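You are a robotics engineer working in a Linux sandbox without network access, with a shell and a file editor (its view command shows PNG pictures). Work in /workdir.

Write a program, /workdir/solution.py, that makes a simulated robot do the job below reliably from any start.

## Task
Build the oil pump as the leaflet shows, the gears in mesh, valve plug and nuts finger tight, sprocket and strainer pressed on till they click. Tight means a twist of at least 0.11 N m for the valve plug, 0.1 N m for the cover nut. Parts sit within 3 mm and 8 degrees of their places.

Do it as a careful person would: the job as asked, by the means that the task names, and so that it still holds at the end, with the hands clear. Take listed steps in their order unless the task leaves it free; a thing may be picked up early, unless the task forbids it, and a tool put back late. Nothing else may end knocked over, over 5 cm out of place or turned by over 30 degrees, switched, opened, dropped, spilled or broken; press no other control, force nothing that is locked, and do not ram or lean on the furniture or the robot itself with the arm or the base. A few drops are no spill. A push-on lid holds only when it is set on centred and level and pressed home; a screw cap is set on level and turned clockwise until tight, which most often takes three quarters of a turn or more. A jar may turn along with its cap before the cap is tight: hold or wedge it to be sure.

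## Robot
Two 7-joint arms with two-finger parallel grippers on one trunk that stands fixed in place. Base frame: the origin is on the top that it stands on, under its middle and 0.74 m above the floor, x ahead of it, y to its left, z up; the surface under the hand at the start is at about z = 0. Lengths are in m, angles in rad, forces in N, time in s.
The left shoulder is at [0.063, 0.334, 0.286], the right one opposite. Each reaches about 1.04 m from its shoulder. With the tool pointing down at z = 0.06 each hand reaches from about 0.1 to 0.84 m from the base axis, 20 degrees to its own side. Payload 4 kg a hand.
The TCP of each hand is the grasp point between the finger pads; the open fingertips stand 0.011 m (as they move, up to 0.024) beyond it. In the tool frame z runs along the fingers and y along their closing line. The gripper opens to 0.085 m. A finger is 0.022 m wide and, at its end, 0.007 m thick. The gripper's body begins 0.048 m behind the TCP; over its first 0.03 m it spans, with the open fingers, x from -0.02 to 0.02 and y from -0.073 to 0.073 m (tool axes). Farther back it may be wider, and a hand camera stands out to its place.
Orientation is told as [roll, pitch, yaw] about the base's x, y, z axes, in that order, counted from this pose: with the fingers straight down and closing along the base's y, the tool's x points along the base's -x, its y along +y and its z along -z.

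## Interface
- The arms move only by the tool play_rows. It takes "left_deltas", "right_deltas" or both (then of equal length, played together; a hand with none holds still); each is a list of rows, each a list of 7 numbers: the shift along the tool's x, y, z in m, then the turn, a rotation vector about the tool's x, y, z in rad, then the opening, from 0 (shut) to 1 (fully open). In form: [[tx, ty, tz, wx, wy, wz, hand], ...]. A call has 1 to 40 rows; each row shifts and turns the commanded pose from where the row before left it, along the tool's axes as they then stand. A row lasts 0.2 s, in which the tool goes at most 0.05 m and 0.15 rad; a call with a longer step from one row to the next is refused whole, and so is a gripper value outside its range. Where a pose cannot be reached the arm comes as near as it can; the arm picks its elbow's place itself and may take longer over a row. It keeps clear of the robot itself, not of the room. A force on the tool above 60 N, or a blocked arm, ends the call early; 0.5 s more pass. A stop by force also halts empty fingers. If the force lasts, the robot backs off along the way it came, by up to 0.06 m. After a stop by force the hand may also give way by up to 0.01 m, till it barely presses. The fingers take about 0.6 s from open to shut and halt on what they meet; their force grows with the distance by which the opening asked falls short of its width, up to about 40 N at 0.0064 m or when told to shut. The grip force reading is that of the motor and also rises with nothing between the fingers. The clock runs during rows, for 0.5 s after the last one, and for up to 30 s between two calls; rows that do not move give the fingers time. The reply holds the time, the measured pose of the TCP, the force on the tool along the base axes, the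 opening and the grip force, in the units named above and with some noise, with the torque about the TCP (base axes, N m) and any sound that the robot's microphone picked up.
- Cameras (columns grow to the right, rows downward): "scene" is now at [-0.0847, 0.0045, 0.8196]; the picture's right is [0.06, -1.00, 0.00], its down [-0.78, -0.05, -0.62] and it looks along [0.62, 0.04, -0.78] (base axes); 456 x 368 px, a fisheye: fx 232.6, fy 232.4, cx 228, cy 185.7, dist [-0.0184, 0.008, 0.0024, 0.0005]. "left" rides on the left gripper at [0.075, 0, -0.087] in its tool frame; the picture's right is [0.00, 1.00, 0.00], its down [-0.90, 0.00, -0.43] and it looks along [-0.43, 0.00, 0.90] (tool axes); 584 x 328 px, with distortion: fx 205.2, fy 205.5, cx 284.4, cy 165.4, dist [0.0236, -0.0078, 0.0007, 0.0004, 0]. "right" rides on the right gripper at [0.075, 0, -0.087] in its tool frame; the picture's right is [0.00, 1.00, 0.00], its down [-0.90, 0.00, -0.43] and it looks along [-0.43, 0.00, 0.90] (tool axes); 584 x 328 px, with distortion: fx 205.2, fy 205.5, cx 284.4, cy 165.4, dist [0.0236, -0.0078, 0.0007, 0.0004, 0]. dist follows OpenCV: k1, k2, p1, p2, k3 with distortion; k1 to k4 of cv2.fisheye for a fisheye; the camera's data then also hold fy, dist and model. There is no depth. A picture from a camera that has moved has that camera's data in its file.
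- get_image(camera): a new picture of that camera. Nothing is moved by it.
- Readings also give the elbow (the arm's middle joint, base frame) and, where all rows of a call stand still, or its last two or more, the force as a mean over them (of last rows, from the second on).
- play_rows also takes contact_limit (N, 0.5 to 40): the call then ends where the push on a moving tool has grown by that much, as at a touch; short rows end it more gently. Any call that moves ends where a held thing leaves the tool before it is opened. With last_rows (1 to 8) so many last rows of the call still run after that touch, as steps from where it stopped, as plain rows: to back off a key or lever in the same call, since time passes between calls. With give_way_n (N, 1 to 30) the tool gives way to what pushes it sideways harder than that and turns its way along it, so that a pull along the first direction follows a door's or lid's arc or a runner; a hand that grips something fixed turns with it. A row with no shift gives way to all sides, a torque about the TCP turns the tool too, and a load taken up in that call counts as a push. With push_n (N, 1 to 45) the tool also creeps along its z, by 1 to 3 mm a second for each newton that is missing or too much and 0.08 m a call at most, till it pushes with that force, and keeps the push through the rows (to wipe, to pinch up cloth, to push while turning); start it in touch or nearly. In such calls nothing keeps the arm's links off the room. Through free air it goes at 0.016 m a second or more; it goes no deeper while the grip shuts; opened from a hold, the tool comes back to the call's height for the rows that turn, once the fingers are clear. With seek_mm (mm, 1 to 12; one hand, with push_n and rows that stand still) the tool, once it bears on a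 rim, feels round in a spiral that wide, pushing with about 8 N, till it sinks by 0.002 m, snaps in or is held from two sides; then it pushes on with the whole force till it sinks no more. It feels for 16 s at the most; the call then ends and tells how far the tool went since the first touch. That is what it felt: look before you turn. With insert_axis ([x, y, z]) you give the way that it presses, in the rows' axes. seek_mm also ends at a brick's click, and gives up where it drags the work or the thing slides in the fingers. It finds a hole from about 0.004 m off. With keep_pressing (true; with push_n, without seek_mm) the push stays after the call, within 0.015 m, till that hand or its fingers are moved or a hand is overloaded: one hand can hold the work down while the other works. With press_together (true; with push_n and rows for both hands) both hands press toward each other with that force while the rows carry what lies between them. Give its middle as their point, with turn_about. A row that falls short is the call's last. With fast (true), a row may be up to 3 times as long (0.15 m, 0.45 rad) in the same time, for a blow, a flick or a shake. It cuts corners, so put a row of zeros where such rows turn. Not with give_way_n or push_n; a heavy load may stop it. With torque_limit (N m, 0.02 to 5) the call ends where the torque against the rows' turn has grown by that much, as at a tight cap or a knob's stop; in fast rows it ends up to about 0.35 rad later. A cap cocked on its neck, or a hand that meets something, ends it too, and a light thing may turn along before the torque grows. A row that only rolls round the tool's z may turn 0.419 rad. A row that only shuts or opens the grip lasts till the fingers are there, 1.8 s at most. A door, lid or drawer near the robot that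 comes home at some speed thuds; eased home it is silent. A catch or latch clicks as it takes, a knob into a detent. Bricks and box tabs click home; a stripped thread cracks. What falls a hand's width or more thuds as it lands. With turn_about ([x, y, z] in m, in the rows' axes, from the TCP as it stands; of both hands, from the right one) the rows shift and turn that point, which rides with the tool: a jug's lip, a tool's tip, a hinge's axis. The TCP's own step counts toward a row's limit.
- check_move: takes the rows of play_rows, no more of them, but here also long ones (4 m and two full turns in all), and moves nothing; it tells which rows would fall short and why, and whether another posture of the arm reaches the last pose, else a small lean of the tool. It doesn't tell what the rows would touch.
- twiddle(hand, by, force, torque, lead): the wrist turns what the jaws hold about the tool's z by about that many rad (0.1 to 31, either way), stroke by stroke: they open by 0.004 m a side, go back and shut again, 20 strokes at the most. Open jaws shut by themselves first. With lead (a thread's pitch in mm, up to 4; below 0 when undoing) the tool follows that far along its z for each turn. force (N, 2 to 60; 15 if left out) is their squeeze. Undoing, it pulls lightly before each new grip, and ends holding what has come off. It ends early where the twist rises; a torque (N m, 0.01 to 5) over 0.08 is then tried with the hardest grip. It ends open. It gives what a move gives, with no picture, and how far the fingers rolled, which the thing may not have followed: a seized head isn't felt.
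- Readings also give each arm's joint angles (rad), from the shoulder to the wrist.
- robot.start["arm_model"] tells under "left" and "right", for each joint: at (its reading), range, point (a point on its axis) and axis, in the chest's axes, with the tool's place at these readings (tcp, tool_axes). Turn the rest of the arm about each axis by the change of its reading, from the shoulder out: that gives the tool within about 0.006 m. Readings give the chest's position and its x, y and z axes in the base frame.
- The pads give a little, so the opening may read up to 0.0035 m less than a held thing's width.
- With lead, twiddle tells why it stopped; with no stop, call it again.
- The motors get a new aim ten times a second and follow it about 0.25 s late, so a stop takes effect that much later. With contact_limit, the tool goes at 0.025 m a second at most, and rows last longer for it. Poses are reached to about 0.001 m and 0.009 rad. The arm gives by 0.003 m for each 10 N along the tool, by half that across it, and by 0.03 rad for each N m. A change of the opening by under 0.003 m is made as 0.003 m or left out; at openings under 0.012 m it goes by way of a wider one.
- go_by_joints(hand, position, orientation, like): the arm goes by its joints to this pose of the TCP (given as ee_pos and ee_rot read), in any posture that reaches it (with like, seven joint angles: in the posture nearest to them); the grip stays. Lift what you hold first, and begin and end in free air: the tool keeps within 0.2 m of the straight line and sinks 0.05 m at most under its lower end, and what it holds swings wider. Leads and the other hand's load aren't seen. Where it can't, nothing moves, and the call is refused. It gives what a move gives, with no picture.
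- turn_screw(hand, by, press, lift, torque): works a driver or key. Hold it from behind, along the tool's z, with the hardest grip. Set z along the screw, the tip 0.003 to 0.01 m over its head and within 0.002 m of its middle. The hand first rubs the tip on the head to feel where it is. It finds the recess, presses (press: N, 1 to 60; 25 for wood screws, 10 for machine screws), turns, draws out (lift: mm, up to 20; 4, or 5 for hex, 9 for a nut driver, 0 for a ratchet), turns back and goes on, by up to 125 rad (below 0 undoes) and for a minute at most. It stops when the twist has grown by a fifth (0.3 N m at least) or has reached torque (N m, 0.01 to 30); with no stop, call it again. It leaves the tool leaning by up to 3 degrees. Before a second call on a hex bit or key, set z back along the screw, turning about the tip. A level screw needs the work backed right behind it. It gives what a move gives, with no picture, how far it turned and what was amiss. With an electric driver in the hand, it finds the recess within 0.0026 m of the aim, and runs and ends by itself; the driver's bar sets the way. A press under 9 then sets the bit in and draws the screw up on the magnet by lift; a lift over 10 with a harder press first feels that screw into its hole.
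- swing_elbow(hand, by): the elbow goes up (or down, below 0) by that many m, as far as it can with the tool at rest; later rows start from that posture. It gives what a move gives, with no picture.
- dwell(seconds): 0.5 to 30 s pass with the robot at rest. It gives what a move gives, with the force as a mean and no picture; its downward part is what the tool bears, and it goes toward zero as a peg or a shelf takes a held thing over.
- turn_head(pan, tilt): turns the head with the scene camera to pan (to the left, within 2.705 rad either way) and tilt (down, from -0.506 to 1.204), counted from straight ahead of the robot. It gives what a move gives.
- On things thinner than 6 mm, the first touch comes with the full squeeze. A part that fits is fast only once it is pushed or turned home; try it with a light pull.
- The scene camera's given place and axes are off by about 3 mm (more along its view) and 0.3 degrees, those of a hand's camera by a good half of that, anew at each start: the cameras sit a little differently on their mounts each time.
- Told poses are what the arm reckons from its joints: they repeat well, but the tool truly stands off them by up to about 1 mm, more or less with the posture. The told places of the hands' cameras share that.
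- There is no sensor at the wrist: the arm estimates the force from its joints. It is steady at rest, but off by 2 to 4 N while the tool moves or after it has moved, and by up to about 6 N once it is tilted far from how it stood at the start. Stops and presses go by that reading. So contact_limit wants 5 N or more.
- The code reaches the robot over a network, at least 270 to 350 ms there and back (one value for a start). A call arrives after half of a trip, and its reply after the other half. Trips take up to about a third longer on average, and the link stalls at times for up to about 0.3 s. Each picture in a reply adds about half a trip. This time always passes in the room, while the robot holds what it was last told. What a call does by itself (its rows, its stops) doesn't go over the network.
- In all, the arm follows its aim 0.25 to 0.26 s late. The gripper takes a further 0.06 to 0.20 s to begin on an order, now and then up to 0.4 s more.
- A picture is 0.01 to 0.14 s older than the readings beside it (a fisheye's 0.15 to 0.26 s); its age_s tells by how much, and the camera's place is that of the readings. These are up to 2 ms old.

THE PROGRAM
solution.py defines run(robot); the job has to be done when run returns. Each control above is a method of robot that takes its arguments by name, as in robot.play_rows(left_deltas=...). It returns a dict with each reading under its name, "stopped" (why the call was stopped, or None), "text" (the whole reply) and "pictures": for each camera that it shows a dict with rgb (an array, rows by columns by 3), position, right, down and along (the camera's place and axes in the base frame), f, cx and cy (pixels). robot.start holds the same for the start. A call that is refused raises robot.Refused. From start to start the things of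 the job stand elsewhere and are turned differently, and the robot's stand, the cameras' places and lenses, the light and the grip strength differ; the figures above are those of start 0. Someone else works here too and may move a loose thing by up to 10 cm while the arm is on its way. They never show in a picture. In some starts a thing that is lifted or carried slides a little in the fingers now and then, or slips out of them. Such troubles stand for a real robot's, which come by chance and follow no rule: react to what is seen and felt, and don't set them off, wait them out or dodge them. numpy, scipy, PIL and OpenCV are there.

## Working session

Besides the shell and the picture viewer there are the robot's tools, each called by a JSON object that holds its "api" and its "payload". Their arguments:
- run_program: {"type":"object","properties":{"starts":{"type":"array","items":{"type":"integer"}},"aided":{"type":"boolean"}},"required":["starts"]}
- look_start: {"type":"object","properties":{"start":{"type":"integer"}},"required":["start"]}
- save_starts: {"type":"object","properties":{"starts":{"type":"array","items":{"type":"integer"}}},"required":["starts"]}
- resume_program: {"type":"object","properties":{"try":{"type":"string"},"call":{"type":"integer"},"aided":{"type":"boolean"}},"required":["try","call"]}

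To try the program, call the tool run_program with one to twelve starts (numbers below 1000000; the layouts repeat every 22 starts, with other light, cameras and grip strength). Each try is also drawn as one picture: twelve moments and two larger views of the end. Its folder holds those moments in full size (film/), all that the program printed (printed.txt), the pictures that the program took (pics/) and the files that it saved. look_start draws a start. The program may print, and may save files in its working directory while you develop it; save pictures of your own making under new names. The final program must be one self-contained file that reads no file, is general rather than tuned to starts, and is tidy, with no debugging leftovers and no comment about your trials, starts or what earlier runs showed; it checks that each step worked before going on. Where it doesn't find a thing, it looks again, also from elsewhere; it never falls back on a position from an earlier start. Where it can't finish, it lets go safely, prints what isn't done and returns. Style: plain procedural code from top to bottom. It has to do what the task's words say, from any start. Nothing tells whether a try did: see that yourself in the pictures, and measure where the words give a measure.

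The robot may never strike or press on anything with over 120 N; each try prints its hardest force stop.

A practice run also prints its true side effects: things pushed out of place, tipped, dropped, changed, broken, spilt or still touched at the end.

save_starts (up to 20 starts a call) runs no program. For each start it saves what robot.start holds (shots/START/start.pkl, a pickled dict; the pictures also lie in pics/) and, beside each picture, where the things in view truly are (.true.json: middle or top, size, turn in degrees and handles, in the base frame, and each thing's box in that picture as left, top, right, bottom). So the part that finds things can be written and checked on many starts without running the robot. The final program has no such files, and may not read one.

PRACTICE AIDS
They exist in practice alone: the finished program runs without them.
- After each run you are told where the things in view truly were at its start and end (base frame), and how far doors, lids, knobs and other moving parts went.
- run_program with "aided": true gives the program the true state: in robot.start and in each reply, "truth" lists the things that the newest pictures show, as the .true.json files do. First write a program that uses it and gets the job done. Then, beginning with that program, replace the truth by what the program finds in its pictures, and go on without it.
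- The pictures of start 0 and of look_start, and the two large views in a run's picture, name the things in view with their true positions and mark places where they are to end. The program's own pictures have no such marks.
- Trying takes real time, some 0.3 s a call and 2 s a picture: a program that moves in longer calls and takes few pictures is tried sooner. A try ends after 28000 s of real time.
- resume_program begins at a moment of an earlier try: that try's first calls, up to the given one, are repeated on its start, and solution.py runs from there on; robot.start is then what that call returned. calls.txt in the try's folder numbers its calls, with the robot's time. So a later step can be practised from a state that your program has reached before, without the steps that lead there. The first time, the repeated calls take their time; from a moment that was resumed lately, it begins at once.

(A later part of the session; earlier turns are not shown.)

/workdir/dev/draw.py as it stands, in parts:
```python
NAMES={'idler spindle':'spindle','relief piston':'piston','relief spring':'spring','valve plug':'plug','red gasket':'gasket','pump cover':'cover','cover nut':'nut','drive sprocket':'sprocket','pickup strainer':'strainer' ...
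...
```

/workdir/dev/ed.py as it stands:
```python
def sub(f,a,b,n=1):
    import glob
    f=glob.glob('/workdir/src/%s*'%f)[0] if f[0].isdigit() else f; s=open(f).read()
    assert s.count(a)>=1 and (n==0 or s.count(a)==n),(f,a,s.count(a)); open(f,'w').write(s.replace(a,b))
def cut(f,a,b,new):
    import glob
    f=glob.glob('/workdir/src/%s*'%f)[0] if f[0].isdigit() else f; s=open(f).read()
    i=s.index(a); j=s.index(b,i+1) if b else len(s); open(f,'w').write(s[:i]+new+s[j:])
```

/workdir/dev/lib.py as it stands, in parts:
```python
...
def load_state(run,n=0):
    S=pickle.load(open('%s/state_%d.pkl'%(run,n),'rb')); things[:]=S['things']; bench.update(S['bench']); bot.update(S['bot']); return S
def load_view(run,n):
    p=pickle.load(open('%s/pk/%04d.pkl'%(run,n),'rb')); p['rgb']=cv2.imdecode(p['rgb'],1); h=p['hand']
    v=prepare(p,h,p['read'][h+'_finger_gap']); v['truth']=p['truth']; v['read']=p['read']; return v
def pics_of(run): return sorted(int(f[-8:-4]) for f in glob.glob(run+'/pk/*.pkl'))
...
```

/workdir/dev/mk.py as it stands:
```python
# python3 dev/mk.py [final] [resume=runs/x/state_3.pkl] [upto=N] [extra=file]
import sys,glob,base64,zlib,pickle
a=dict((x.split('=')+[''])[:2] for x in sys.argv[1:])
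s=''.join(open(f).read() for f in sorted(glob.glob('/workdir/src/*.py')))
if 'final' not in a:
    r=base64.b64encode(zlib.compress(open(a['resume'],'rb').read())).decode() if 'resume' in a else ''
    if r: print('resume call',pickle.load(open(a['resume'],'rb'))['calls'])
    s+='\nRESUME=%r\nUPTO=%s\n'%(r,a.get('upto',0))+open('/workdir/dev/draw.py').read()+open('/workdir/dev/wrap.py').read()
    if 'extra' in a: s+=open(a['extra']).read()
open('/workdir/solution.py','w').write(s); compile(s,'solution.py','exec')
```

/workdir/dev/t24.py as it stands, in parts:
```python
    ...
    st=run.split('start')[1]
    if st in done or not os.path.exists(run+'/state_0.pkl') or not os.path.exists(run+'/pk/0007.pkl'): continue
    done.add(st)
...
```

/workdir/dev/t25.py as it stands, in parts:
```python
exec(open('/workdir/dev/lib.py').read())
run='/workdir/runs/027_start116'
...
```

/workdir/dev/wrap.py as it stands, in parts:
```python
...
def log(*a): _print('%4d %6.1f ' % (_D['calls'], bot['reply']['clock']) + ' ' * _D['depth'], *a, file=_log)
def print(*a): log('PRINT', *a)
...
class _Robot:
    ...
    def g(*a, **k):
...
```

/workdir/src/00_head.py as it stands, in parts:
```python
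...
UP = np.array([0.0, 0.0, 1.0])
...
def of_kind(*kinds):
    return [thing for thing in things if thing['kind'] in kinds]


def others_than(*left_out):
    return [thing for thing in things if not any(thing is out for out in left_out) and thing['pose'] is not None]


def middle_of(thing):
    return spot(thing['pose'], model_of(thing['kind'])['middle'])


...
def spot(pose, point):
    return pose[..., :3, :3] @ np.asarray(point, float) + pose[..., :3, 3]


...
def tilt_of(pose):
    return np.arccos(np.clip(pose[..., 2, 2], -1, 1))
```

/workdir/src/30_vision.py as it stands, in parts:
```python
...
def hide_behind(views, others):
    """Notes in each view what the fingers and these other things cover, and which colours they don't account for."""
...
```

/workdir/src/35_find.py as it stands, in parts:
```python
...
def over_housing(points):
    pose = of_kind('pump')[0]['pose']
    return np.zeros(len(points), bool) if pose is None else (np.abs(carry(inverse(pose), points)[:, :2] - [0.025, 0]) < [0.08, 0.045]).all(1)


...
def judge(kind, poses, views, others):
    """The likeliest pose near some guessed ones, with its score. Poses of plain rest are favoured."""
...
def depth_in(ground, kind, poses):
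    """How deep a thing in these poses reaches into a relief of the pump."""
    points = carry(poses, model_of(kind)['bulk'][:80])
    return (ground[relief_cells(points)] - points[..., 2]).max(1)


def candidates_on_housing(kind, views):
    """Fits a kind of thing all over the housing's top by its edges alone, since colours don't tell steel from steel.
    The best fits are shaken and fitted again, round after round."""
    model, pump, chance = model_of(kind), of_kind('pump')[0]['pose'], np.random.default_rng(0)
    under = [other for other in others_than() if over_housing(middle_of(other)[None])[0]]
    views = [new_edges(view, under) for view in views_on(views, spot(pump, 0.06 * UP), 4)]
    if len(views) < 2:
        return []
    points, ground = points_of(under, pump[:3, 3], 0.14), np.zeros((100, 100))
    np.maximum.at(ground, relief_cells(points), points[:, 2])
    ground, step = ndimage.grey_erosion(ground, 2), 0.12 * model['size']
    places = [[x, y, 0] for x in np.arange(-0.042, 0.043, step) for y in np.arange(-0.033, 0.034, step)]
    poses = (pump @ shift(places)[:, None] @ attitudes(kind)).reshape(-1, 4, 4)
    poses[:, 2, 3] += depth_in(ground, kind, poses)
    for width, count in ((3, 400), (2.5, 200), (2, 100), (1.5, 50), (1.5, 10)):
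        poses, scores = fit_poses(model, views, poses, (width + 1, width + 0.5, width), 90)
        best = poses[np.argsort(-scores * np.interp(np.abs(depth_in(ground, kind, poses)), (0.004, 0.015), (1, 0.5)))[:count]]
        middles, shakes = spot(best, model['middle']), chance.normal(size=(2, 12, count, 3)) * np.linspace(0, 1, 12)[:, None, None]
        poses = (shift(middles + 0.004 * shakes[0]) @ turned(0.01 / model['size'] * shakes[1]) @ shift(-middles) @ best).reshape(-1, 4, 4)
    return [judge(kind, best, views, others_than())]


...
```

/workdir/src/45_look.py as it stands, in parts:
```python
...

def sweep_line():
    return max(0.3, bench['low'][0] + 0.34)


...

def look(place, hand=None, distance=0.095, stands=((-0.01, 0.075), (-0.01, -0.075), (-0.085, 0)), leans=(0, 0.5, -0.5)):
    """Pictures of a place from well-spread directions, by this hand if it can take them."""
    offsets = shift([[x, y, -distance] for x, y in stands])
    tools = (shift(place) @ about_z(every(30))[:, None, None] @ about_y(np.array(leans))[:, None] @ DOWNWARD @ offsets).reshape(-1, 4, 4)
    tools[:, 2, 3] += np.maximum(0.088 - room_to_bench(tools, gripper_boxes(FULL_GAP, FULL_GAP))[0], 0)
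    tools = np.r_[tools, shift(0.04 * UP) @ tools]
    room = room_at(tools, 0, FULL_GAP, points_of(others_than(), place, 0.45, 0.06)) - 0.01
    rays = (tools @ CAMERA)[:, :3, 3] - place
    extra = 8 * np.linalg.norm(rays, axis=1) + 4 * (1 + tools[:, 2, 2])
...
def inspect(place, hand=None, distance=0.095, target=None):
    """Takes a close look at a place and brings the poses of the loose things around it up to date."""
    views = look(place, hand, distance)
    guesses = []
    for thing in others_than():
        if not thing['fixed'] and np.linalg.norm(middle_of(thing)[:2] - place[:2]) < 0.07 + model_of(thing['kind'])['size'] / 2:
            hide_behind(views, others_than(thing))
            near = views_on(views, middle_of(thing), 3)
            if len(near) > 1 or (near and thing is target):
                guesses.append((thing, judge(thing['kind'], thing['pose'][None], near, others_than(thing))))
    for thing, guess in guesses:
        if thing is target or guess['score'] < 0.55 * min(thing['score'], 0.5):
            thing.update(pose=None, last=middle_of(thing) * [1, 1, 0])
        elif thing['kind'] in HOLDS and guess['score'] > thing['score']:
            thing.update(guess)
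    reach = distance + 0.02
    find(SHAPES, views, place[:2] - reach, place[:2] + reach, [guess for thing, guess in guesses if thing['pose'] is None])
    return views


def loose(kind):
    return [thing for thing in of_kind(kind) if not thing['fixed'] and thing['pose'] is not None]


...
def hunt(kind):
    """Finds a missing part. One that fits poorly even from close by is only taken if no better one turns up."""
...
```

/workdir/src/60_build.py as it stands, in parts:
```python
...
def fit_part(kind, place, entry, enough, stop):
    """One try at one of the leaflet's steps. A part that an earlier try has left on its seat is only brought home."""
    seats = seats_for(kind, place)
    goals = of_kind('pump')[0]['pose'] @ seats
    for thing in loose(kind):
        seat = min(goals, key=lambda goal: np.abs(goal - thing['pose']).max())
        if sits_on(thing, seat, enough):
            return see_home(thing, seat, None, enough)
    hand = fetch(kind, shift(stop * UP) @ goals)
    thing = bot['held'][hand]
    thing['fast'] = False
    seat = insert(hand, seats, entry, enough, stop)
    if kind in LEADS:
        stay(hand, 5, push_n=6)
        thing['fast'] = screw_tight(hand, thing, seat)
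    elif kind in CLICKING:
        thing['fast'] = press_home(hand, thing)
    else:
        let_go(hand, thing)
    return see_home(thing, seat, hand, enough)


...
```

```bash
cd /workdir && for s in 117 118 119; do echo == $s; grep -E "INJECT|PRINT|> hunt|< hunt|> drag|> move_aside|is_doubtful.*True" runs/028_start$s/log.txt | sed -E 's/ +/ /g' | cut -c1-130; done
```

```text
== 117
 68 193.8 INJECT drop spindle [0.0011 0.0048 0.0313]
 74 202.0 PRINT Trying again: the spindle slipped out of the fingers.
 74 202.0 > hunt spindle
 81 212.3 < hunt = None [4.8s]
 91 240.4 PRINT Trying again: the spindle is no longer where it was seen.
 101 259.3 PRINT Trying again: the spindle is no longer where it was seen.
 120 292.3 INJECT drop spindle [-0.0042 0.0085 0.0423]
 126 300.7 PRINT Trying again: the spindle slipped out of the fingers.
 126 300.7 > hunt spindle
 133 311.2 < hunt = None [4.5s]
 142 334.6 PRINT Trying again: the spindle is no longer where it was seen.
 172 381.1 PRINT The spindle is in place.
 196 425.5 INJECT drop idler gear [0.0007 0.0039 0.018 ]
 202 433.9 PRINT Trying again: the idler gear slipped out of the fingers.
 202 433.9 > hunt idler gear
 209 443.9 < hunt = None [5.8s]
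 228 487.2 INJECT drop idler gear [0.0021 0.001 0.037 ]
 234 495.6 PRINT Trying again: the idler gear slipped out of the fingers.
 234 495.6 > hunt idler gear
 241 507.8 < hunt = None [5.4s]
 272 559.0 PRINT The idler gear is in place.
 292 596.6 INJECT drop drive gear [ 0.0002 -0.0004 0.0236]
 298 604.8 PRINT Trying again: the drive gear slipped out of the fingers.
 298 604.8 > hunt drive gear
 550 1110.1 < hunt = None [70.2s]
 568 1147.1 INJECT drop drive gear [ 0.0014 -0.001 0.035 ]
 574 1155.3 PRINT Trying again: the drive gear slipped out of the fingers.
 574 1155.3 > hunt drive gear
 809 1651.4 < hunt = None [75.3s]
 815 1665.6 > move_aside drive gear(252.9 -112.4 60.0 t90.5 y-68.5) s0.29 <3>
 866 1785.7 PRINT The drive gear is in place.
 866 1785.7 PRINT Stopped: upto. Not done: piston, spring, plug, gasket, cover, nut, nut, nut, nut, sprocket, strainer.
== 118
 58 159.3 PRINT Trying again: the spindle slipped out of the fingers.
 58 159.3 > hunt spindle
 73 190.2 < hunt = None [8.5s]
 79 203.0 > move_aside spindle(393.3 -131.8 5.9 t89.6 y66.3) s0.50 <3>
 99 260.0 PRINT Trying again: the spindle slipped out of the fingers.
 99 260.0 > hunt spindle
 106 273.1 < hunt = None [1.0s]
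 115 289.2 > move_aside spindle(153.8 -12.3 5.9 t89.7 y-7.8) s0.41 <3>
 160 392.6 INJECT drop spindle [-0.0004 0.0026 0.0458]
 166 401.5 PRINT Trying again: the spindle slipped out of the fingers.
 166 401.5 > hunt spindle
 455 993.9 < hunt = None [88.1s]
 461 1006.7 > move_aside spindle(355.2 -30.0 10.4 t88.4 y60.2) s0.23 <3>
 461 1006.7 > move_aside cover(393.7 -73.0 -1.0 t0.4 y-95.4) s0.65
 496 1075.0 PRINT Trying again: the spindle isn't where it was.
 496 1075.0 > hunt spindle
 751 1615.0 < hunt = None [87.9s]
 761 1631.1 PRINT Trying again: the spindle isn't where it was.
 782 1681.3 INJECT drop spindle [-0.0002 0.0053 0.0315]
 788 1690.5 PRINT Trying again: the spindle slipped out of the fingers.
 788 1690.5 > hunt spindle
1042 2233.9 < hunt = None [71.1s]
1049 2248.9 PRINT Trying again: the spindle isn't where it was.
1056 2264.2 PRINT Trying again: the spindle isn't where it was.
1062 2274.6 > move_aside spindle(329.9 -169.0 13.1 t90.0 y-86.0) s0.24 <3>
1062 2274.6 PRINT Trying again: no grip on the spindle was found.
1069 2291.3 PRINT Trying again: the spindle isn't where it was.
1099 2360.5 PRINT The spindle is in place.
1121 2400.7 INJECT drop idler gear [0.0093 0.0185 0.0322]
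1127 2409.7 PRINT Trying again: the idler gear slipped out of the fingers.
1127 2409.7 > hunt idler gear
1361 2934.6 < hunt = None [81.2s]
1382 2985.2 INJECT drop idler gear [0.0166 0.004 0.0153]
1388 2994.1 PRINT Trying again: the idler gear slipped out of the fingers.
1388 2994.1 > hunt idler gear
1433 3091.9 < hunt = None [23.7s]
1470 3177.7 PRINT The idler gear is in place.
1490 3219.3 INJECT drop drive gear [ 0.0056 -0.0155 0.0494]
1496 3228.3 PRINT Trying again: the drive gear slipped out of the fingers.
1496 3228.3 > hunt drive gear
1728 3739.1 < hunt = None [69.8s]
1735 3752.8 > move_aside drive gear(277.4 -167.2 59.9 t90.7 y-58.8) s0.27 <3>
1735 3752.8 > drag drive gear(277.4 -167.2 59.9 t90.7 y-58.8) s0.27 {}
1748 3786.4 > move_aside drive gear(277.6 -167.1 59.0 t89.9 y-57.0) s0.35 <3>
1748 3786.4 > drag drive gear(277.6 -167.1 59.0 t89.9 y-57.0) s0.35 {}
1781 3867.7 INJECT drop drive gear [-0.0147 0.0067 0.0099]
1787 3876.3 PRINT Trying again: the drive gear slipped out of the fingers.
1787 3876.3 > hunt drive gear
2012 4371.4 < hunt = None [60.3s]
2023 4401.4 PRINT Trying again: the drive gear is no longer where it was seen.
2036 4432.6 PRINT Trying again: the drive gear is no longer where it was seen.
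2127 4638.6 PRINT Trying again: the drive gear isn't home.
2158 4691.1 PRINT The drive gear is in place.
2158 4691.1 PRINT Stopped: upto. Not done: piston, spring, plug, gasket, cover, nut, nut, nut, nut, sprocket, strainer.
== 119
 61 169.8 INJECT drop spindle [0.0002 0.0003 0.0293]
 67 178.4 PRINT Trying again: the spindle slipped out of the fingers.
 67 178.4 > hunt spindle
 80 203.3 < hunt = None [8.6s]
 111 266.1 < is_doubtful spindle(293.2 -179.0 16.8 t9.7 y-62.4) s0.32 = True [7.4s]
 129 313.1 INJECT drop spindle [0.0063 0.008 0.0145]
 135 321.4 PRINT Trying again: the spindle slipped out of the fingers.
 135 321.4 > hunt spindle
 425 899.5 < hunt = None [74.5s]
 459 978.8 PRINT The spindle is in place.
 482 1017.1 INJECT drop idler gear [-0.0312 0.0094 0.0193]
 488 1026.4 PRINT Trying again: the idler gear slipped out of the fingers.
 488 1026.4 > hunt idler gear
 495 1041.3 < hunt = None [6.2s]
 513 1079.9 INJECT drop idler gear [0.0004 0.0002 0.0245]
 519 1089.8 PRINT Trying again: the idler gear slipped out of the fingers.
 519 1089.8 > hunt idler gear
 532 1119.3 < hunt = None [12.5s]
 538 1136.8 > move_aside idler gear(287.6 -177.1 29.3 t1.6 y-77.0) s0.48 <3>
 538 1136.8 PRINT Trying again: no grip on the idler gear was found.
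 544 1157.8 PRINT The idler gear is in place.
 564 1204.2 INJECT drop drive gear [-0.0005 -0.0072 0.0241]
 570 1213.2 PRINT Trying again: the drive gear slipped out of the fingers.
 570 1213.2 > hunt drive gear
 796 1701.4 < hunt = None [77.3s]
 815 1749.3 INJECT drop drive gear [-0.003 0.0058 0.0413]
 821 1758.2 PRINT Trying again: the drive gear slipped out of the fingers.
 821 1758.2 > hunt drive gear
1051 2269.7 < hunt = None [72.1s]
1081 2330.2 PRINT The drive gear is in place.
1081 2330.2 PRINT Stopped: upto. Not done: piston, spring, plug, gasket, cover, nut, nut, nut, nut, sprocket, strainer.
```

```bash
cd /workdir && cat > /tmp/a.py <<'EOF'
import re,glob,numpy as np,collections
R=collections.defaultdict(list)
for f in sorted(glob.glob('/workdir/runs/028*/log.txt')):
    for l in open(f):
        m=re.search(r'(on housing|near) (spindle|idler gear|drive gear)\((\S+) (\S+) (\S+) t(\S+) .*?\) s(\S+)\s+true-est \[(.*?)\] tilt (\S+)/(\S+)',l)
        if m:
            e=np.linalg.norm(np.array(m[8].split(),float)); R[m[1],m[2],'true' if e<5 else 'near' if e<12 else 'false'].append(float(m[7]))
        else:
            m=re.search(r'(on housing|near) (spindle|idler gear|drive gear)\(.*?\) s(\S+)\s*$',l)
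            if m: R[m[1],m[2],'notruth'].append(float(m[3]))
for k in sorted(R): print(k,len(R[k]),np.percentile(R[k],[0,10,50,90,100]).round(2))
EOF
python3 /tmp/a.py; grep -E "on housing|near (spindle|drive)|INJECT|PRINT" runs/028_start118/log.txt | awk '$1>160 && $1<500' | sed -E 's/ +/ /g' | cut -c1-130 | head -60
```

```text
('near', 'drive gear', 'notruth') 2 [0.43 0.44 0.5  0.55 0.56]
('near', 'drive gear', 'true') 51 [0.22 0.27 0.33 0.41 0.62]
('near', 'idler gear', 'notruth') 1 [0.68 0.68 0.68 0.68 0.68]
('near', 'idler gear', 'true') 47 [0.28 0.37 0.5  0.68 0.73]
('near', 'spindle', 'false') 10 [0.22 0.24 0.28 0.34 0.43]
('near', 'spindle', 'near') 11 [0.31 0.31 0.38 0.44 0.46]
('near', 'spindle', 'notruth') 5 [0.22 0.22 0.25 0.51 0.55]
('near', 'spindle', 'true') 78 [0.27 0.33 0.44 0.55 0.75]
('on housing', 'drive gear', 'false') 4 [0.1  0.1  0.12 0.22 0.26]
('on housing', 'drive gear', 'near') 1 [0.27 0.27 0.27 0.27 0.27]
('on housing', 'drive gear', 'true') 64 [0.22 0.26 0.3  0.36 0.43]
('on housing', 'idler gear', 'false') 4 [0.08 0.09 0.11 0.13 0.13]
('on housing', 'idler gear', 'notruth') 1 [0.09 0.09 0.09 0.09 0.09]
('on housing', 'idler gear', 'true') 16 [0.24 0.26 0.35 0.5  0.54]
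('on housing', 'spindle', 'false') 9 [0.13 0.2  0.28 0.38 0.4 ]
('on housing', 'spindle', 'near') 12 [0.31 0.32 0.38 0.45 0.46]
('on housing', 'spindle', 'notruth') 2 [0.28 0.29 0.34 0.39 0.4 ]
('on housing', 'spindle', 'true') 66 [0.24 0.3  0.38 0.49 0.58]
 166 401.5 PRINT Trying again: the spindle slipped out of the fingers.
 173 416.8 on housing spindle(286.1 -176.5 25.7 t27.6 y-98.1) s0.37 true-est [-0.4 -0.1 -0.5] tilt 28/28
 173 416.8 near spindle(286.1 -176.5 25.7 t27.6 y-98.1) s0.37 true-est [-0.4 -0.1 -0.5] tilt 28/28
 179 430.0 on housing spindle(289.1 -180.4 22.2 t20.4 y-35.0) s0.34 true-est [-1.8 1.7 1.8] tilt 28/20
 179 430.0 near spindle(286.1 -176.7 24.8 t27.4 y-101.3) s0.36 true-est [-0.4 -0.1 0.3] tilt 28/27
 185 442.4 on housing spindle(285.6 -176.3 24.9 t28.2 y-31.8) s0.34 true-est [-0.1 -0.3 0.3] tilt 28/28
 185 442.4 near spindle(285.6 -176.3 24.9 t28.2 y-31.8) s0.34 true-est [-0.1 -0.3 0.3] tilt 28/28
 211 492.3 on housing spindle(285.9 -176.4 24.4 t27.5 y-111.4) s0.37 true-est [-0.2 -0.2 0.7] tilt 28/28
 230 536.6 on housing spindle(286.5 -176.5 25.2 t26.6 y-97.4) s0.33 true-est [-0.3 -0.1 -0.2] tilt 28/27
 255 582.4 on housing spindle(285.1 -176.6 25.4 t28.6 y-87.5) s0.32 true-est [-0. -0.2 -0.1] tilt 28/29
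 263 600.5 on housing spindle(285.1 -179.2 23.8 t26.1 y-19.6) s0.40 true-est [0.2 1.3 1.1] tilt 28/26
 263 600.5 near drive gear(282.2 -2.4 2.8 t42.2 y10.0) s0.39 true-est [-0.8 -1. -0.1] tilt 43/42
 271 616.4 on housing spindle(288.9 -191.3 31.6 t17.3 y73.6) s0.36 true-est [-2.5 8.3 -8. ] tilt 28/17
 271 616.4 near drive gear(282.2 -2.4 2.8 t42.2 y10.0) s0.39 true-est [-0.8 -1. -0.1] tilt 43/42
 281 636.7 on housing spindle(286.2 -176.2 24.9 t27.6 y-87.8) s0.54 true-est [-0.5 -0.4 0.2] tilt 28/28
 288 652.0 on housing spindle(288.7 -229.3 38.0 t66.7 y-26.0) s0.23 true-est [-0.6 25.3 -1.9] tilt 28/67
 297 670.0 on housing spindle(299.4 -131.1 35.6 t89.4 y91.4) s0.34 true-est [ -6.8 -30.6 9.2] tilt 28/89
 303 684.0 on housing spindle(289.1 -187.0 20.7 t15.4 y-41.0) s0.31 true-est [-1.8 4.8 2.7] tilt 28/15
 303 684.0 near spindle(289.1 -187.0 20.7 t15.4 y-41.0) s0.31 true-est [-1.8 4.8 2.7] tilt 28/15
 432 952.1 on housing spindle(259.0 -161.3 46.1 t56.8 y-123.8) s0.28 
 432 952.1 near drive gear(282.2 -2.4 2.8 t42.2 y10.0) s0.39 true-est [-0.8 -1. -0.1] tilt 43/42
 447 980.2 on housing spindle(266.7 -221.2 13.8 t40.0 y-90.3) s0.37 true-est [11.9 36.3 14.1] tilt 28/40
 455 993.9 on housing spindle(291.4 -163.7 34.2 t54.5 y-163.5) s0.45 true-est [-1.1 -2.3 -2.2] tilt 28/55
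 461 1006.7 on housing spindle(287.6 -179.3 32.1 t28.1 y-46.8) s0.40 
 461 1006.7 near spindle(355.2 -30.0 10.4 t88.4 y60.2) s0.23 
 461 1006.7 near drive gear(282.2 -2.4 2.8 t42.2 y10.0) s0.39 true-est [-0.8 -1. -0.1] tilt 43/42
 469 1023.5 near spindle(350.5 -77.3 9.5 t85.7 y-130.6) s0.29 true-est [ -59.9 -128.9 33.8] tilt 28/86
 496 1075.0 on housing spindle(285.1 -180.0 21.2 t24.9 y12.5) s0.33 true-est [0.8 2.1 3.5] tilt 28/25
 496 1075.0 near drive gear(282.2 -2.4 2.8 t42.2 y10.0) s0.39 true-est [-0.8 -1. -0.1] tilt 43/42
 496 1075.0 PRINT Trying again: the spindle isn't where it was.
```

```bash
cd /workdir && cat > dev/t27.py <<'EOF'
exec(open('/workdir/dev/lib.py').read())
import re,os
N=int(sys.argv[1])
_vo=views_on
def views_on(v,p,c): return _vo(v,p,N if c==4 else c)
def trial(run,state,kind,nums):
    load_state(run,state); th=of_kind(kind)[0]; th['pose']=None
    W=[load_view(run,n) for n in nums]; hide_behind(W,others_than())
    tr=[t for v in W for t in v['truth'] or [] if NAMES.get(t['name'],t['name'])==kind]
    t=time.time(); g=candidates_on_housing(kind,W)[0]
    e='%.1f tilt %s/%.0f'%(np.linalg.norm(np.array(tr[0]['centre'])-middle_of(g))*1e3,tr[0].get('tilt',0),np.degrees(tilt_of(g['pose']))) if tr else '-'
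    print(os.path.basename(run),kind,nums[0],len(nums),'s%.2f'%g['score'],'err',e,'%.0fs'%(time.time()-t),flush=True)
for run in sorted(glob.glob('/workdir/runs/028*')):
    P=pics_of(run)
    for l in open(run+'/log.txt'):
        m=re.match(r' *(\d+).*INJECT drop (.*) \[',l)
        if m:
            nums=[n for n in P if n>int(m[1])][:6]
            if nums[-1]-nums[0]<22: trial(run,['spindle','idler gear','drive gear'].index(m[2]),m[2],nums)
print('empty')
for run in sorted(glob.glob('/workdir/runs/027*'))[:5]+sorted(glob.glob('/workdir/runs/025*')):
    if not os.path.exists(run+'/state_0.pkl'): continue
    c=load_state(run)['calls']; trial(run,0,'spindle',[n for n in pics_of(run) if n<=c][-6:])
EOF
(python3 dev/t27.py 6 > /tmp/o6.txt &  python3 dev/t27.py 3 > /tmp/o3.txt; wait); paste /tmp/o6.txt <(cut -d' ' -f4- /tmp/o3.txt | sed 's/.* s0/s0/')
```

```text
028_start116 spindle 73 6 s0.35 err 2.1 tilt 90/88 8s	s0.41 err 2.6 tilt 90/88 4s
028_start117 spindle 77 6 s0.46 err 0.9 tilt 0/0 8s	s0.42 err 8.8 tilt 0/0 4s
028_start117 spindle 129 6 s0.44 err 1.3 tilt 0/0 8s	s0.36 err 11.5 tilt 0/0 4s
028_start117 idler gear 205 6 s0.45 err 1.9 tilt 180/0 11s	s0.50 err 1.3 tilt 180/0 5s
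028_start117 idler gear 237 6 s0.09 err - 5s	s0.09 err - 6s
028_start117 drive gear 301 6 s0.24 err 25.9 tilt 9/178 8s	s0.31 err 25.9 tilt 9/179 4s
028_start117 drive gear 577 6 s0.32 err 2.0 tilt 90/90 7s	s0.41 err 1.7 tilt 90/90 4s
028_start118 spindle 169 6 s0.33 err 0.4 tilt 28/28 9s	s0.41 err 0.8 tilt 28/27 4s
028_start118 spindle 791 6 s0.33 err 0.6 tilt 28/28 8s	s0.39 err 0.7 tilt 28/28 4s
028_start118 idler gear 1130 6 s0.32 err 0.6 tilt 138/40 10s	s0.35 err 0.6 tilt 138/39 5s
028_start118 idler gear 1391 6 s0.08 err 285.1 tilt 90/83 11s	s0.11 err 284.8 tilt 90/83 5s
028_start118 drive gear 1499 6 s0.29 err 1.7 tilt 88/90 8s	s0.35 err 2.0 tilt 88/90 4s
028_start118 drive gear 1790 6 s0.31 err 1.7 tilt 90/91 8s	s0.36 err 2.2 tilt 90/91 4s
028_start119 spindle 70 6 s0.29 err 1.1 tilt 0/4 9s	s0.37 err 1.2 tilt 0/5 4s
028_start119 spindle 138 6 s0.43 err 0.7 tilt 38/37 8s	s0.50 err 0.7 tilt 38/37 4s
028_start119 idler gear 491 6 s0.51 err 1.2 tilt 0/0 11s	s0.56 err 1.6 tilt 0/0 5s
028_start119 idler gear 522 6 s0.45 err 1.5 tilt 0/0 10s	s0.55 err 1.6 tilt 0/1 6s
028_start119 drive gear 573 6 s0.28 err 1.3 tilt 32/31 7s	s0.34 err 1.3 tilt 32/31 4s
028_start119 drive gear 824 6 s0.29 err 0.8 tilt 43/43 7s	s0.29 err 0.9 tilt 43/43 4s
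empty	empty
027_start111 spindle 32 6 s0.14 err 144.2 tilt 0/26 8s	s0.19 err 144.5 tilt 0/27 4s
027_start112 spindle 33 6 s0.13 err 175.3 tilt 0/58 8s	s0.19 err 176.3 tilt 0/54 5s
027_start113 spindle 32 6 s0.12 err 387.6 tilt 0/90 8s	s0.16 err 392.4 tilt 0/90 5s
027_start114 spindle 32 6 s0.12 err 407.4 tilt 0/90 8s	s0.15 err 401.9 tilt 0/40 4s
027_start115 spindle 32 6 s0.12 err 227.3 tilt 0/57 8s	s0.16 err 242.7 tilt 0/29 5s
025_start16 spindle 32 6 s0.13 err 316.0 tilt 0/90 8s	s0.15 err 312.0 tilt 0/27 4s
025_start17 spindle 32 6 s0.10 err 293.6 tilt 0/90 9s	s0.18 err 278.9 tilt 0/3 5s
025_start19 spindle 32 6 s0.13 err 95.5 tilt 0/57 9s	s0.14 err 99.0 tilt 0/51 4s
025_start20 spindle 32 6 s0.16 err 160.3 tilt 0/90 9s	s0.32 err 106.0 tilt 0/57 4s
025_start21 spindle 32 6 s0.14 err 182.1 tilt 0/89 9s	s0.16 err 187.2 tilt 0/90 5s
025_start9 spindle 32 6 s0.17 err 90.0 tilt 0/32 9s	s0.18 err 147.8 tilt 0/90 4s
```

```bash
cd /workdir && python3 - <<'EOF'
exec(open('/workdir/dev/ed.py').read())
sub('35',"""spot(pump, 0.06 * UP), 4)]
    if len(views) < 2:""","""spot(pump, 0.06 * UP), 6)]
    if len(views) < 5:""")
sub('35',"""        best = poses[np.argsort(-scores * np.interp(np.abs(depth_in(ground, kind, poses)), (0.004, 0.015), (1, 0.5)))[:count]]
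""","""        scores *= np.interp(np.abs(depth_in(ground, kind, poses)), (0.004, 0.015), (1, 0.5)) * (1 - 0.07 * tilt_of(poses))
        best = poses[np.argsort(-scores)[:count]]
""")
sub('35',"""    return [judge(kind, best, views, others_than())]""","""    guess = judge(kind, best, views, others_than())
    return [dict(guess, score=1.5 * guess['score'])]""")
sub('35',"""    The best fits are shaken and fitted again, round after round.""","""    The best fits are shaken and fitted again, round after round. The score allows for the faintness of such edges.""")
sub('45',"""def look(place, hand=None, distance=0.095, stands=((-0.01, 0.075), (-0.01, -0.075), (-0.085, 0)), leans=(0, 0.5, -0.5)):""","""def look(place, hand=None, distance=0.095, stands=STANDS, leans=(0, 0.5, -0.5)):""")
sub('45',"""def sweep_line():""","""# Where the TCP stands off a place that is looked at, along the tool's x and y.
STANDS = ((-0.01, 0.075), (-0.01, -0.075), (-0.085, 0))


def sweep_line():""")
sub('45',"""    views = look(place, hand, distance)
    guesses = []""","""    views = look(place, hand, distance, STANDS * 2 if place[2] > 0.015 and over_housing(place[None])[0] else STANDS)
    guesses = []""")
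sub('60',"""    goals = of_kind('pump')[0]['pose'] @ seats
""","""    goals = of_kind('pump')[0]['pose'] @ seats
    if not loose(kind):
        hunt(kind)
""")
EOF
sed -i 's/N if c==4/N if c==6/; s/g=candidates_on_housing(kind,W)\[0\]/g=(candidates_on_housing(kind,W) or [dict(kind=kind,pose=np.eye(4),score=0)])[0]/' dev/t27.py; python3 dev/t27.py 6 | head -19 &
awk '$1>2010 && $1<2135' runs/028_start118/log.txt | grep -v "picture\|go_by" | sed -E 's/ +/ /g' | cut -c1-170 | tail -75; wait
```

```text
2084 4568.5 . play_r r 2r [ 17.1 0.2 -36.2] (295.6 -160.1 137.7 t155.1 y-58.5) gap 19.1 F [-1.7 0.2 -0.5] 
2084 4568.5 < let_go = None [0.0s]
2084 4568.5 > height_in_pump drive gear(287.0 -146.1 20.3 t0.3 y82.8) s0.36 (286.9 -146.4 17.0 t0.0 y82.9) right
2086 4573.6 . play_r r 2r [0. 0. 0.] (329.9 -219.8 165.2 t179.8 y-60.0) gap 84.8 F [-0.6 -0.1 -4.1] 
2088 4576.1 . play_r r 5r [75. 75. -0.] (356.9 -117.6 165.3 t179.8 y-59.9) gap 84.8 F [ 0.1 0.5 -1.7] 
2091 4579.8 < look [ 0.2869 -0.1464 0.0905] right = <3> [0.4s]
2091 4579.8 < height_in_pump = 0.0105 [0.6s]
2091 4579.8 drive gear(286.3 -143.8 27.5 t0.0 y119.1) s0.38 true-est [ 1. -0.6 -0.2] tilt 7/0
2091 4579.8 > press_on [ 0.2863 -0.1438 0.101 ] 8
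2092 4582.7 . play_r r 2r [0. 0. 0.] (212.2 -156.8 164.9 t180.0 y-89.8) gap 0.0 F [ 0.5 0.2 -1.6] 
2093 4584.8 . play_r r 6r [28.1 69.1 24.9] (286.9 -144.2 141.1 t179.8 y-120.3) gap 0.0 F [-1.6 0.7 0.5] 
2094 4586.6 . play_r r 2r [ 0. 0. 30.] {'contact_limit': 6} (286.6 -144.2 125.1 t179.8 y-120.1) gap 0.0 F [ 0.3 0.3 -0.9] STOP 2 : the force 
2095 4589.1 . play_r r 8r [-0. 0. 0.] {'push_n': 8} (287.6 -142.7 125.1 t179.9 y-120.2) gap 0.0 F [1.1 0.8 7.8] 
2096 4590.4 . play_r r 2r [ 0.1 0. -50. ] (286.3 -144.3 172.2 t180.0 y-120.1) gap 0.0 F [ 0.1 -0.9 -3.3] 
2096 4590.4 < press_on = False [0.0s]
2096 4590.4 > height_in_pump drive gear(286.3 -143.8 27.5 t0.0 y119.1) s0.38 (286.9 -146.4 17.0 t0.0 y82.9) right
2097 4592.1 . play_r r 4r [-88.6 1.5 9.5] (243.2 -221.3 162.5 t179.9 y-120.2) gap 0.0 F [ 0.1 1.8 -1.6] 
2098 4594.0 . play_r r 2r [0. 0. 0.] (243.3 -221.3 162.5 t179.9 y-119.7) gap 84.8 F [ 0.5 2.8 -1.1] 
2100 4596.4 . play_r r 5r [75. 75. 0.] (346.1 -193.3 162.3 t179.8 y-119.7) gap 84.8 F [-1.3 -0.3 -0.9] 
2102 4599.3 . play_r r 7r [ -0. -150. 0.] (215.5 -119.0 161.6 t179.9 y-119.7) gap 84.8 F [-0.1 -0.1 -0.9] 
2103 4599.3 < look [ 0.2869 -0.1464 0.0905] right = <3> [0.4s]
2103 4599.3 < height_in_pump = 0.0103 [0.6s]
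2103 4599.3 drive gear(286.6 -144.2 27.3 t0.0 y78.9) s0.38 true-est [-0.7 -0.2 -0. ] tilt 7/0
2103 4599.3 > press_on [ 0.2866 -0.1442 0.1008] 8
2104 4602.3 . play_r r 2r [-0. 0. 0.] (216.2 -119.0 162.6 t179.9 y-119.7) gap 0.0 F [-0.6 0.6 -1.7] 
2105 4604.4 . play_r r 6r [27.1 68.5 25.1] (285.9 -145.2 136.7 t179.8 y-149.7) gap 0.0 F [-2.5 1.3 -1.8] 
2106 4606.1 . play_r r 2r [ 0. 0. 30.] {'contact_limit': 6} (285.9 -145.7 125.1 t179.8 y-149.6) gap 0.0 F [ 0.9 2.4 -1.9] STOP 2 : the force 
2107 4608.6 . play_r r 8r [-0. 0. 0.] {'push_n': 8} (286.6 -144.6 125.1 t179.7 y-149.5) gap 0.0 F [-0.2 1.4 7.8] 
2108 4610.1 . play_r r 3r [ 0.1 -0.2 -50. ] (285.7 -145.1 171.5 t179.8 y-149.8) gap 0.0 F [-0.9 1.2 -3.8] 
2108 4610.1 < press_on = False [0.0s]
2108 4610.1 > height_in_pump drive gear(286.6 -144.2 27.3 t0.0 y78.9) s0.38 (286.9 -146.4 17.0 t0.0 y82.9) right
2109 4611.8 . play_r r 4r [-85.7 1.3 9.4] (211.9 -189.4 161.8 t179.7 y-150.3) gap 0.0 F [ 0. 1.3 -1.5] 
2110 4613.7 . play_r r 2r [ 0. 0. -0.] (212.2 -189.4 161.6 t179.5 y-150.4) gap 85.1 F [ 0.2 1.9 -1.1] 
2112 4616.3 . play_r r 5r [ 75. -75. -0.] (239.7 -86.4 161.5 t179.4 y-150.4) gap 85.1 F [-0.2 -0.4 -1. ] 
2114 4619.2 . play_r r 7r [ -0. 150. 0.] (314.6 -217.4 162.0 t179.6 y-150.4) gap 85.1 F [-2.5 2.9 0. ] 
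2115 4619.2 < look [ 0.2869 -0.1464 0.0905] right = <3> [0.4s]
2115 4619.2 < height_in_pump = 0.0107 [0.5s]
2115 4619.2 drive gear(286.5 -144.4 27.7 t0.0 y79.1) s0.38 true-est [-0.6 -0.1 -0.4] tilt 7/0
2115 4619.2 > press_on [ 0.2865 -0.1444 0.1012] 8
2116 4622.1 . play_r r 2r [-0. 0. 0.] (314.3 -216.9 161.9 t179.5 y-150.4) gap 0.0 F [-2.4 2.8 -0.4] 
2117 4624.1 . play_r r 6r [ 26.8 -72.1 24.7] (285.0 -144.8 137.5 t179.4 y-120.2) gap 0.0 F [ 2.3 -0.7 0.3] 
2118 4626.1 . play_r r 2r [ 0. 0. 30.] {'contact_limit': 6} (285.9 -144.6 125.2 t179.6 y-120.3) gap 0.0 F [-2. 0.4 -1.4] STOP 2 : the force 
2119 4628.6 . play_r r 8r [0. 0. 0.] {'push_n': 8} (286.4 -144.0 125.0 t179.5 y-120.3) gap 0.0 F [-1. 1.6 7.6] 
2120 4629.8 . play_r r 2r [ -0. 0.4 -50. ] (286.0 -144.9 172.0 t179.5 y-120.3) gap 0.0 F [ 0.6 1.6 -2.9] 
2120 4629.8 < press_on = False [0.0s]
2120 4629.8 > height_in_pump drive gear(286.5 -144.4 27.7 t0.0 y79.1) s0.38 (286.9 -146.4 17.0 t0.0 y82.9) right
2121 4631.5 . play_r r 4r [-86.9 1.9 9.5] (243.5 -221.1 161.8 t179.5 y-120.1) gap 0.0 F [ 0.2 1.9 -2.8] 
2122 4633.4 . play_r r 2r [0. 0. 0.] (243.6 -220.6 161.7 t179.4 y-120.0) gap 85.1 F [ 0. 2. -3.1] 
2124 4635.9 . play_r r 5r [75. 75. 0.] (346.5 -193.7 161.0 t179.2 y-120.0) gap 85.1 F [-1.2 -0.2 -0.6] 
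2126 4638.6 . play_r r 6r [ 0. -150. 0.] (215.4 -117.9 161.8 t179.5 y-119.9) gap 85.1 F [-1.5 0.8 -1.2] 
2127 4638.6 < look [ 0.2869 -0.1464 0.0905] right = <3> [0.4s]
2127 4638.6 < height_in_pump = 0.0100 [0.5s]
2127 4638.6 drive gear(286.7 -144.3 27.0 t0.0 y79.6) s0.38 true-est [ 0.3 -0.1 0.2] tilt 7/0
2127 4638.6 PRINT Trying again: the drive gear isn't home.
2127 4638.6 > fit_part drive gear (-15.5000, 0, 17) 0.0240 0.0070 0.0005
2127 4638.6 > fetch drive gear <9>
2127 4638.6 < plan_direct drive gear(286.7 -144.3 27.0 t0.0 y79.6) s0.38 <9> = plan[right c0.68 w11.8 gap25.8 (0.0 0.0 74.9 t180.0 y-210.0)] [0.1s]
2127 4638.6 > inspect [ 0.2867 -0.1439 0.0638] right
2128 4640.6 . play_r r 1r [ 2.1 -1.5 6.7] (215.9 -115.5 155.1 t179.5 y-120.0) gap 85.1 F [ 1.2 0. -1.8] 
2130 4643.2 . play_r r 6r [ 0. 150. 0.] (346.3 -191.3 154.5 t179.3 y-120.0) gap 85.1 F [-1.8 -0.4 -2.1] 
2132 4646.3 . play_r r 8r [ 81.4 -9.7 -11.5] (360.9 -107.5 147.1 t151.1 y-89.9) gap 85.1 F [-1.5 -0.7 -1.1] 
2133 4646.3 < look [ 0.2867 -0.1439 0.0638] right 0.0950 = <3> [0.4s]
2133 4646.3 < candidates_on_housing drive gear <3> = (drive gear(287.0 -147.9 27.0 t6.7 y-80.6) s0.26) [3.2s]
2133 4646.3 on housing drive gear(287.0 -147.9 27.0 t6.7 y-80.6) s0.26 true-est [0.7 0.1 0.5] tilt 7/7
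2133 4646.3 < inspect = <3> [4.4s]
2133 4646.3 near pump(286.9 -162.0 0.0 t0.0 y-90.0) s0.35 
2133 4646.3 near spindle(286.8 -176.9 16.6 t0.0 y-128.3) s0.47 true-est [ 0.2 -1.1 0. ] tilt 0/0
2133 4646.3 near idler gear(286.6 -178.5 28.6 t0.0 y17.0) s0.43 true-est [-0. 0.4 -0.6] tilt 180/0
2133 4646.3 near drive gear(287.0 -147.9 27.0 t6.7 y-80.6) s0.26 true-est [0.7 0.1 0.5] tilt 7/7
2133 4646.3 missing []
2133 4646.3 < is_doubtful drive gear(287.0 -147.9 27.0 t6.7 y-80.6) s0.26 = False [0.0s]
2133 4646.3 < load_on drive gear(287.0 -147.9 27.0 t6.7 y-80.6) s0.26 = None [0.0s]
2133 4646.3 < plan_direct drive gear(287.0 -147.9 27.0 t6.7 y-80.6) s0.26 <9> = plan[left c0.74 w11.8 gap25.8 (0.0 -0.0 74.9 t180.0 y-163.0)] [0.1s]
2133 4646.3 > grasp drive gear(287.0 -147.9 27.0 t6.7 y-80.6) s0.26 plan[left c0.74 w11.8 gap25.8 (0.0 -0.0 74.9 t180.0 y-163.0)] <3>
2134 4652.9 . play_r l 2r [0. 0. 0.] (475.6 178.0 771.0 t127.8 y-200.1) gap 25.7 F [1. 0.7 0. ] 
028_start116 spindle 73 6 s0.51 err 1.8 tilt 90/88 9s
028_start117 spindle 77 6 s0.61 err 3.7 tilt 0/0 8s
028_start117 spindle 129 6 s0.66 err 1.3 tilt 0/0 8s
028_start117 idler gear 205 6 s0.67 err 1.9 tilt 180/0 11s
028_start117 idler gear 237 6 s0.00 err - 0s
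028_start117 drive gear 301 6 s0.42 err 1.0 tilt 9/2 8s
028_start117 drive gear 577 6 s0.49 err 2.0 tilt 90/90 8s
028_start118 spindle 169 6 s0.50 err 0.4 tilt 28/28 8s
028_start118 spindle 791 6 s0.50 err 0.6 tilt 28/28 8s
028_start118 idler gear 1130 6 s0.47 err 0.6 tilt 138/40 10s
028_start118 idler gear 1391 6 s0.12 err 285.3 tilt 90/83 10s
028_start118 drive gear 1499 6 s0.43 err 1.7 tilt 88/90 7s
028_start118 drive gear 1790 6 s0.47 err 1.7 tilt 90/91 6s
028_start119 spindle 70 6 s0.43 err 1.1 tilt 0/4 8s
028_start119 spindle 138 6 s0.66 err 0.8 tilt 38/37 8s
028_start119 idler gear 491 6 s0.77 err 1.3 tilt 0/0 10s
028_start119 idler gear 522 6 s0.68 err 1.4 tilt 0/1 10s
028_start119 drive gear 573 6 s0.43 err 1.3 tilt 32/31 7s
028_start119 drive gear 824 6 s0.43 err 0.8 tilt 43/43 7sTraceback (most recent call last):
  File "/workdir/dev/t27.py", line 23, in <module>
    c=load_state(run)['calls']; trial(run,0,'spindle',[n for n in pics_of(run) if n<=c][-6:])
                                ~~~~~^^^^^^^^^^^^^^^^^^^^^^^^^^^^^^^^^^^^^^^^^^^^^^^^^^^^^^^^
  File "/workdir/dev/t27.py", line 12, in trial
    print(os.path.basename(run),kind,nums[0],len(nums),'s%.2f'%g['score'],'err',e,'%.0fs'%(time.time()-t),flush=True)
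    ~~~~~^^^^^^^^^^^^^^^^^^^^^^^^^^^^^^^^^^^^^^^^^^^^^^^^^^^^^^^^^^^^^^^^^^^^^^^^^^^^^^^^^^^^^^^^^^^^^^^^^^^^^^^^^^^^
BrokenPipeError: [Errno 32] Broken pipe
Exception ignored on flushing sys.stdout:
BrokenPipeError: [Errno 32] Broken pipe
```

```bash
cd /workdir && python3 dev/mk.py && df -h . | tail -1
```

```text
/dev/vda        252G  6.5G   75G   8% /
```

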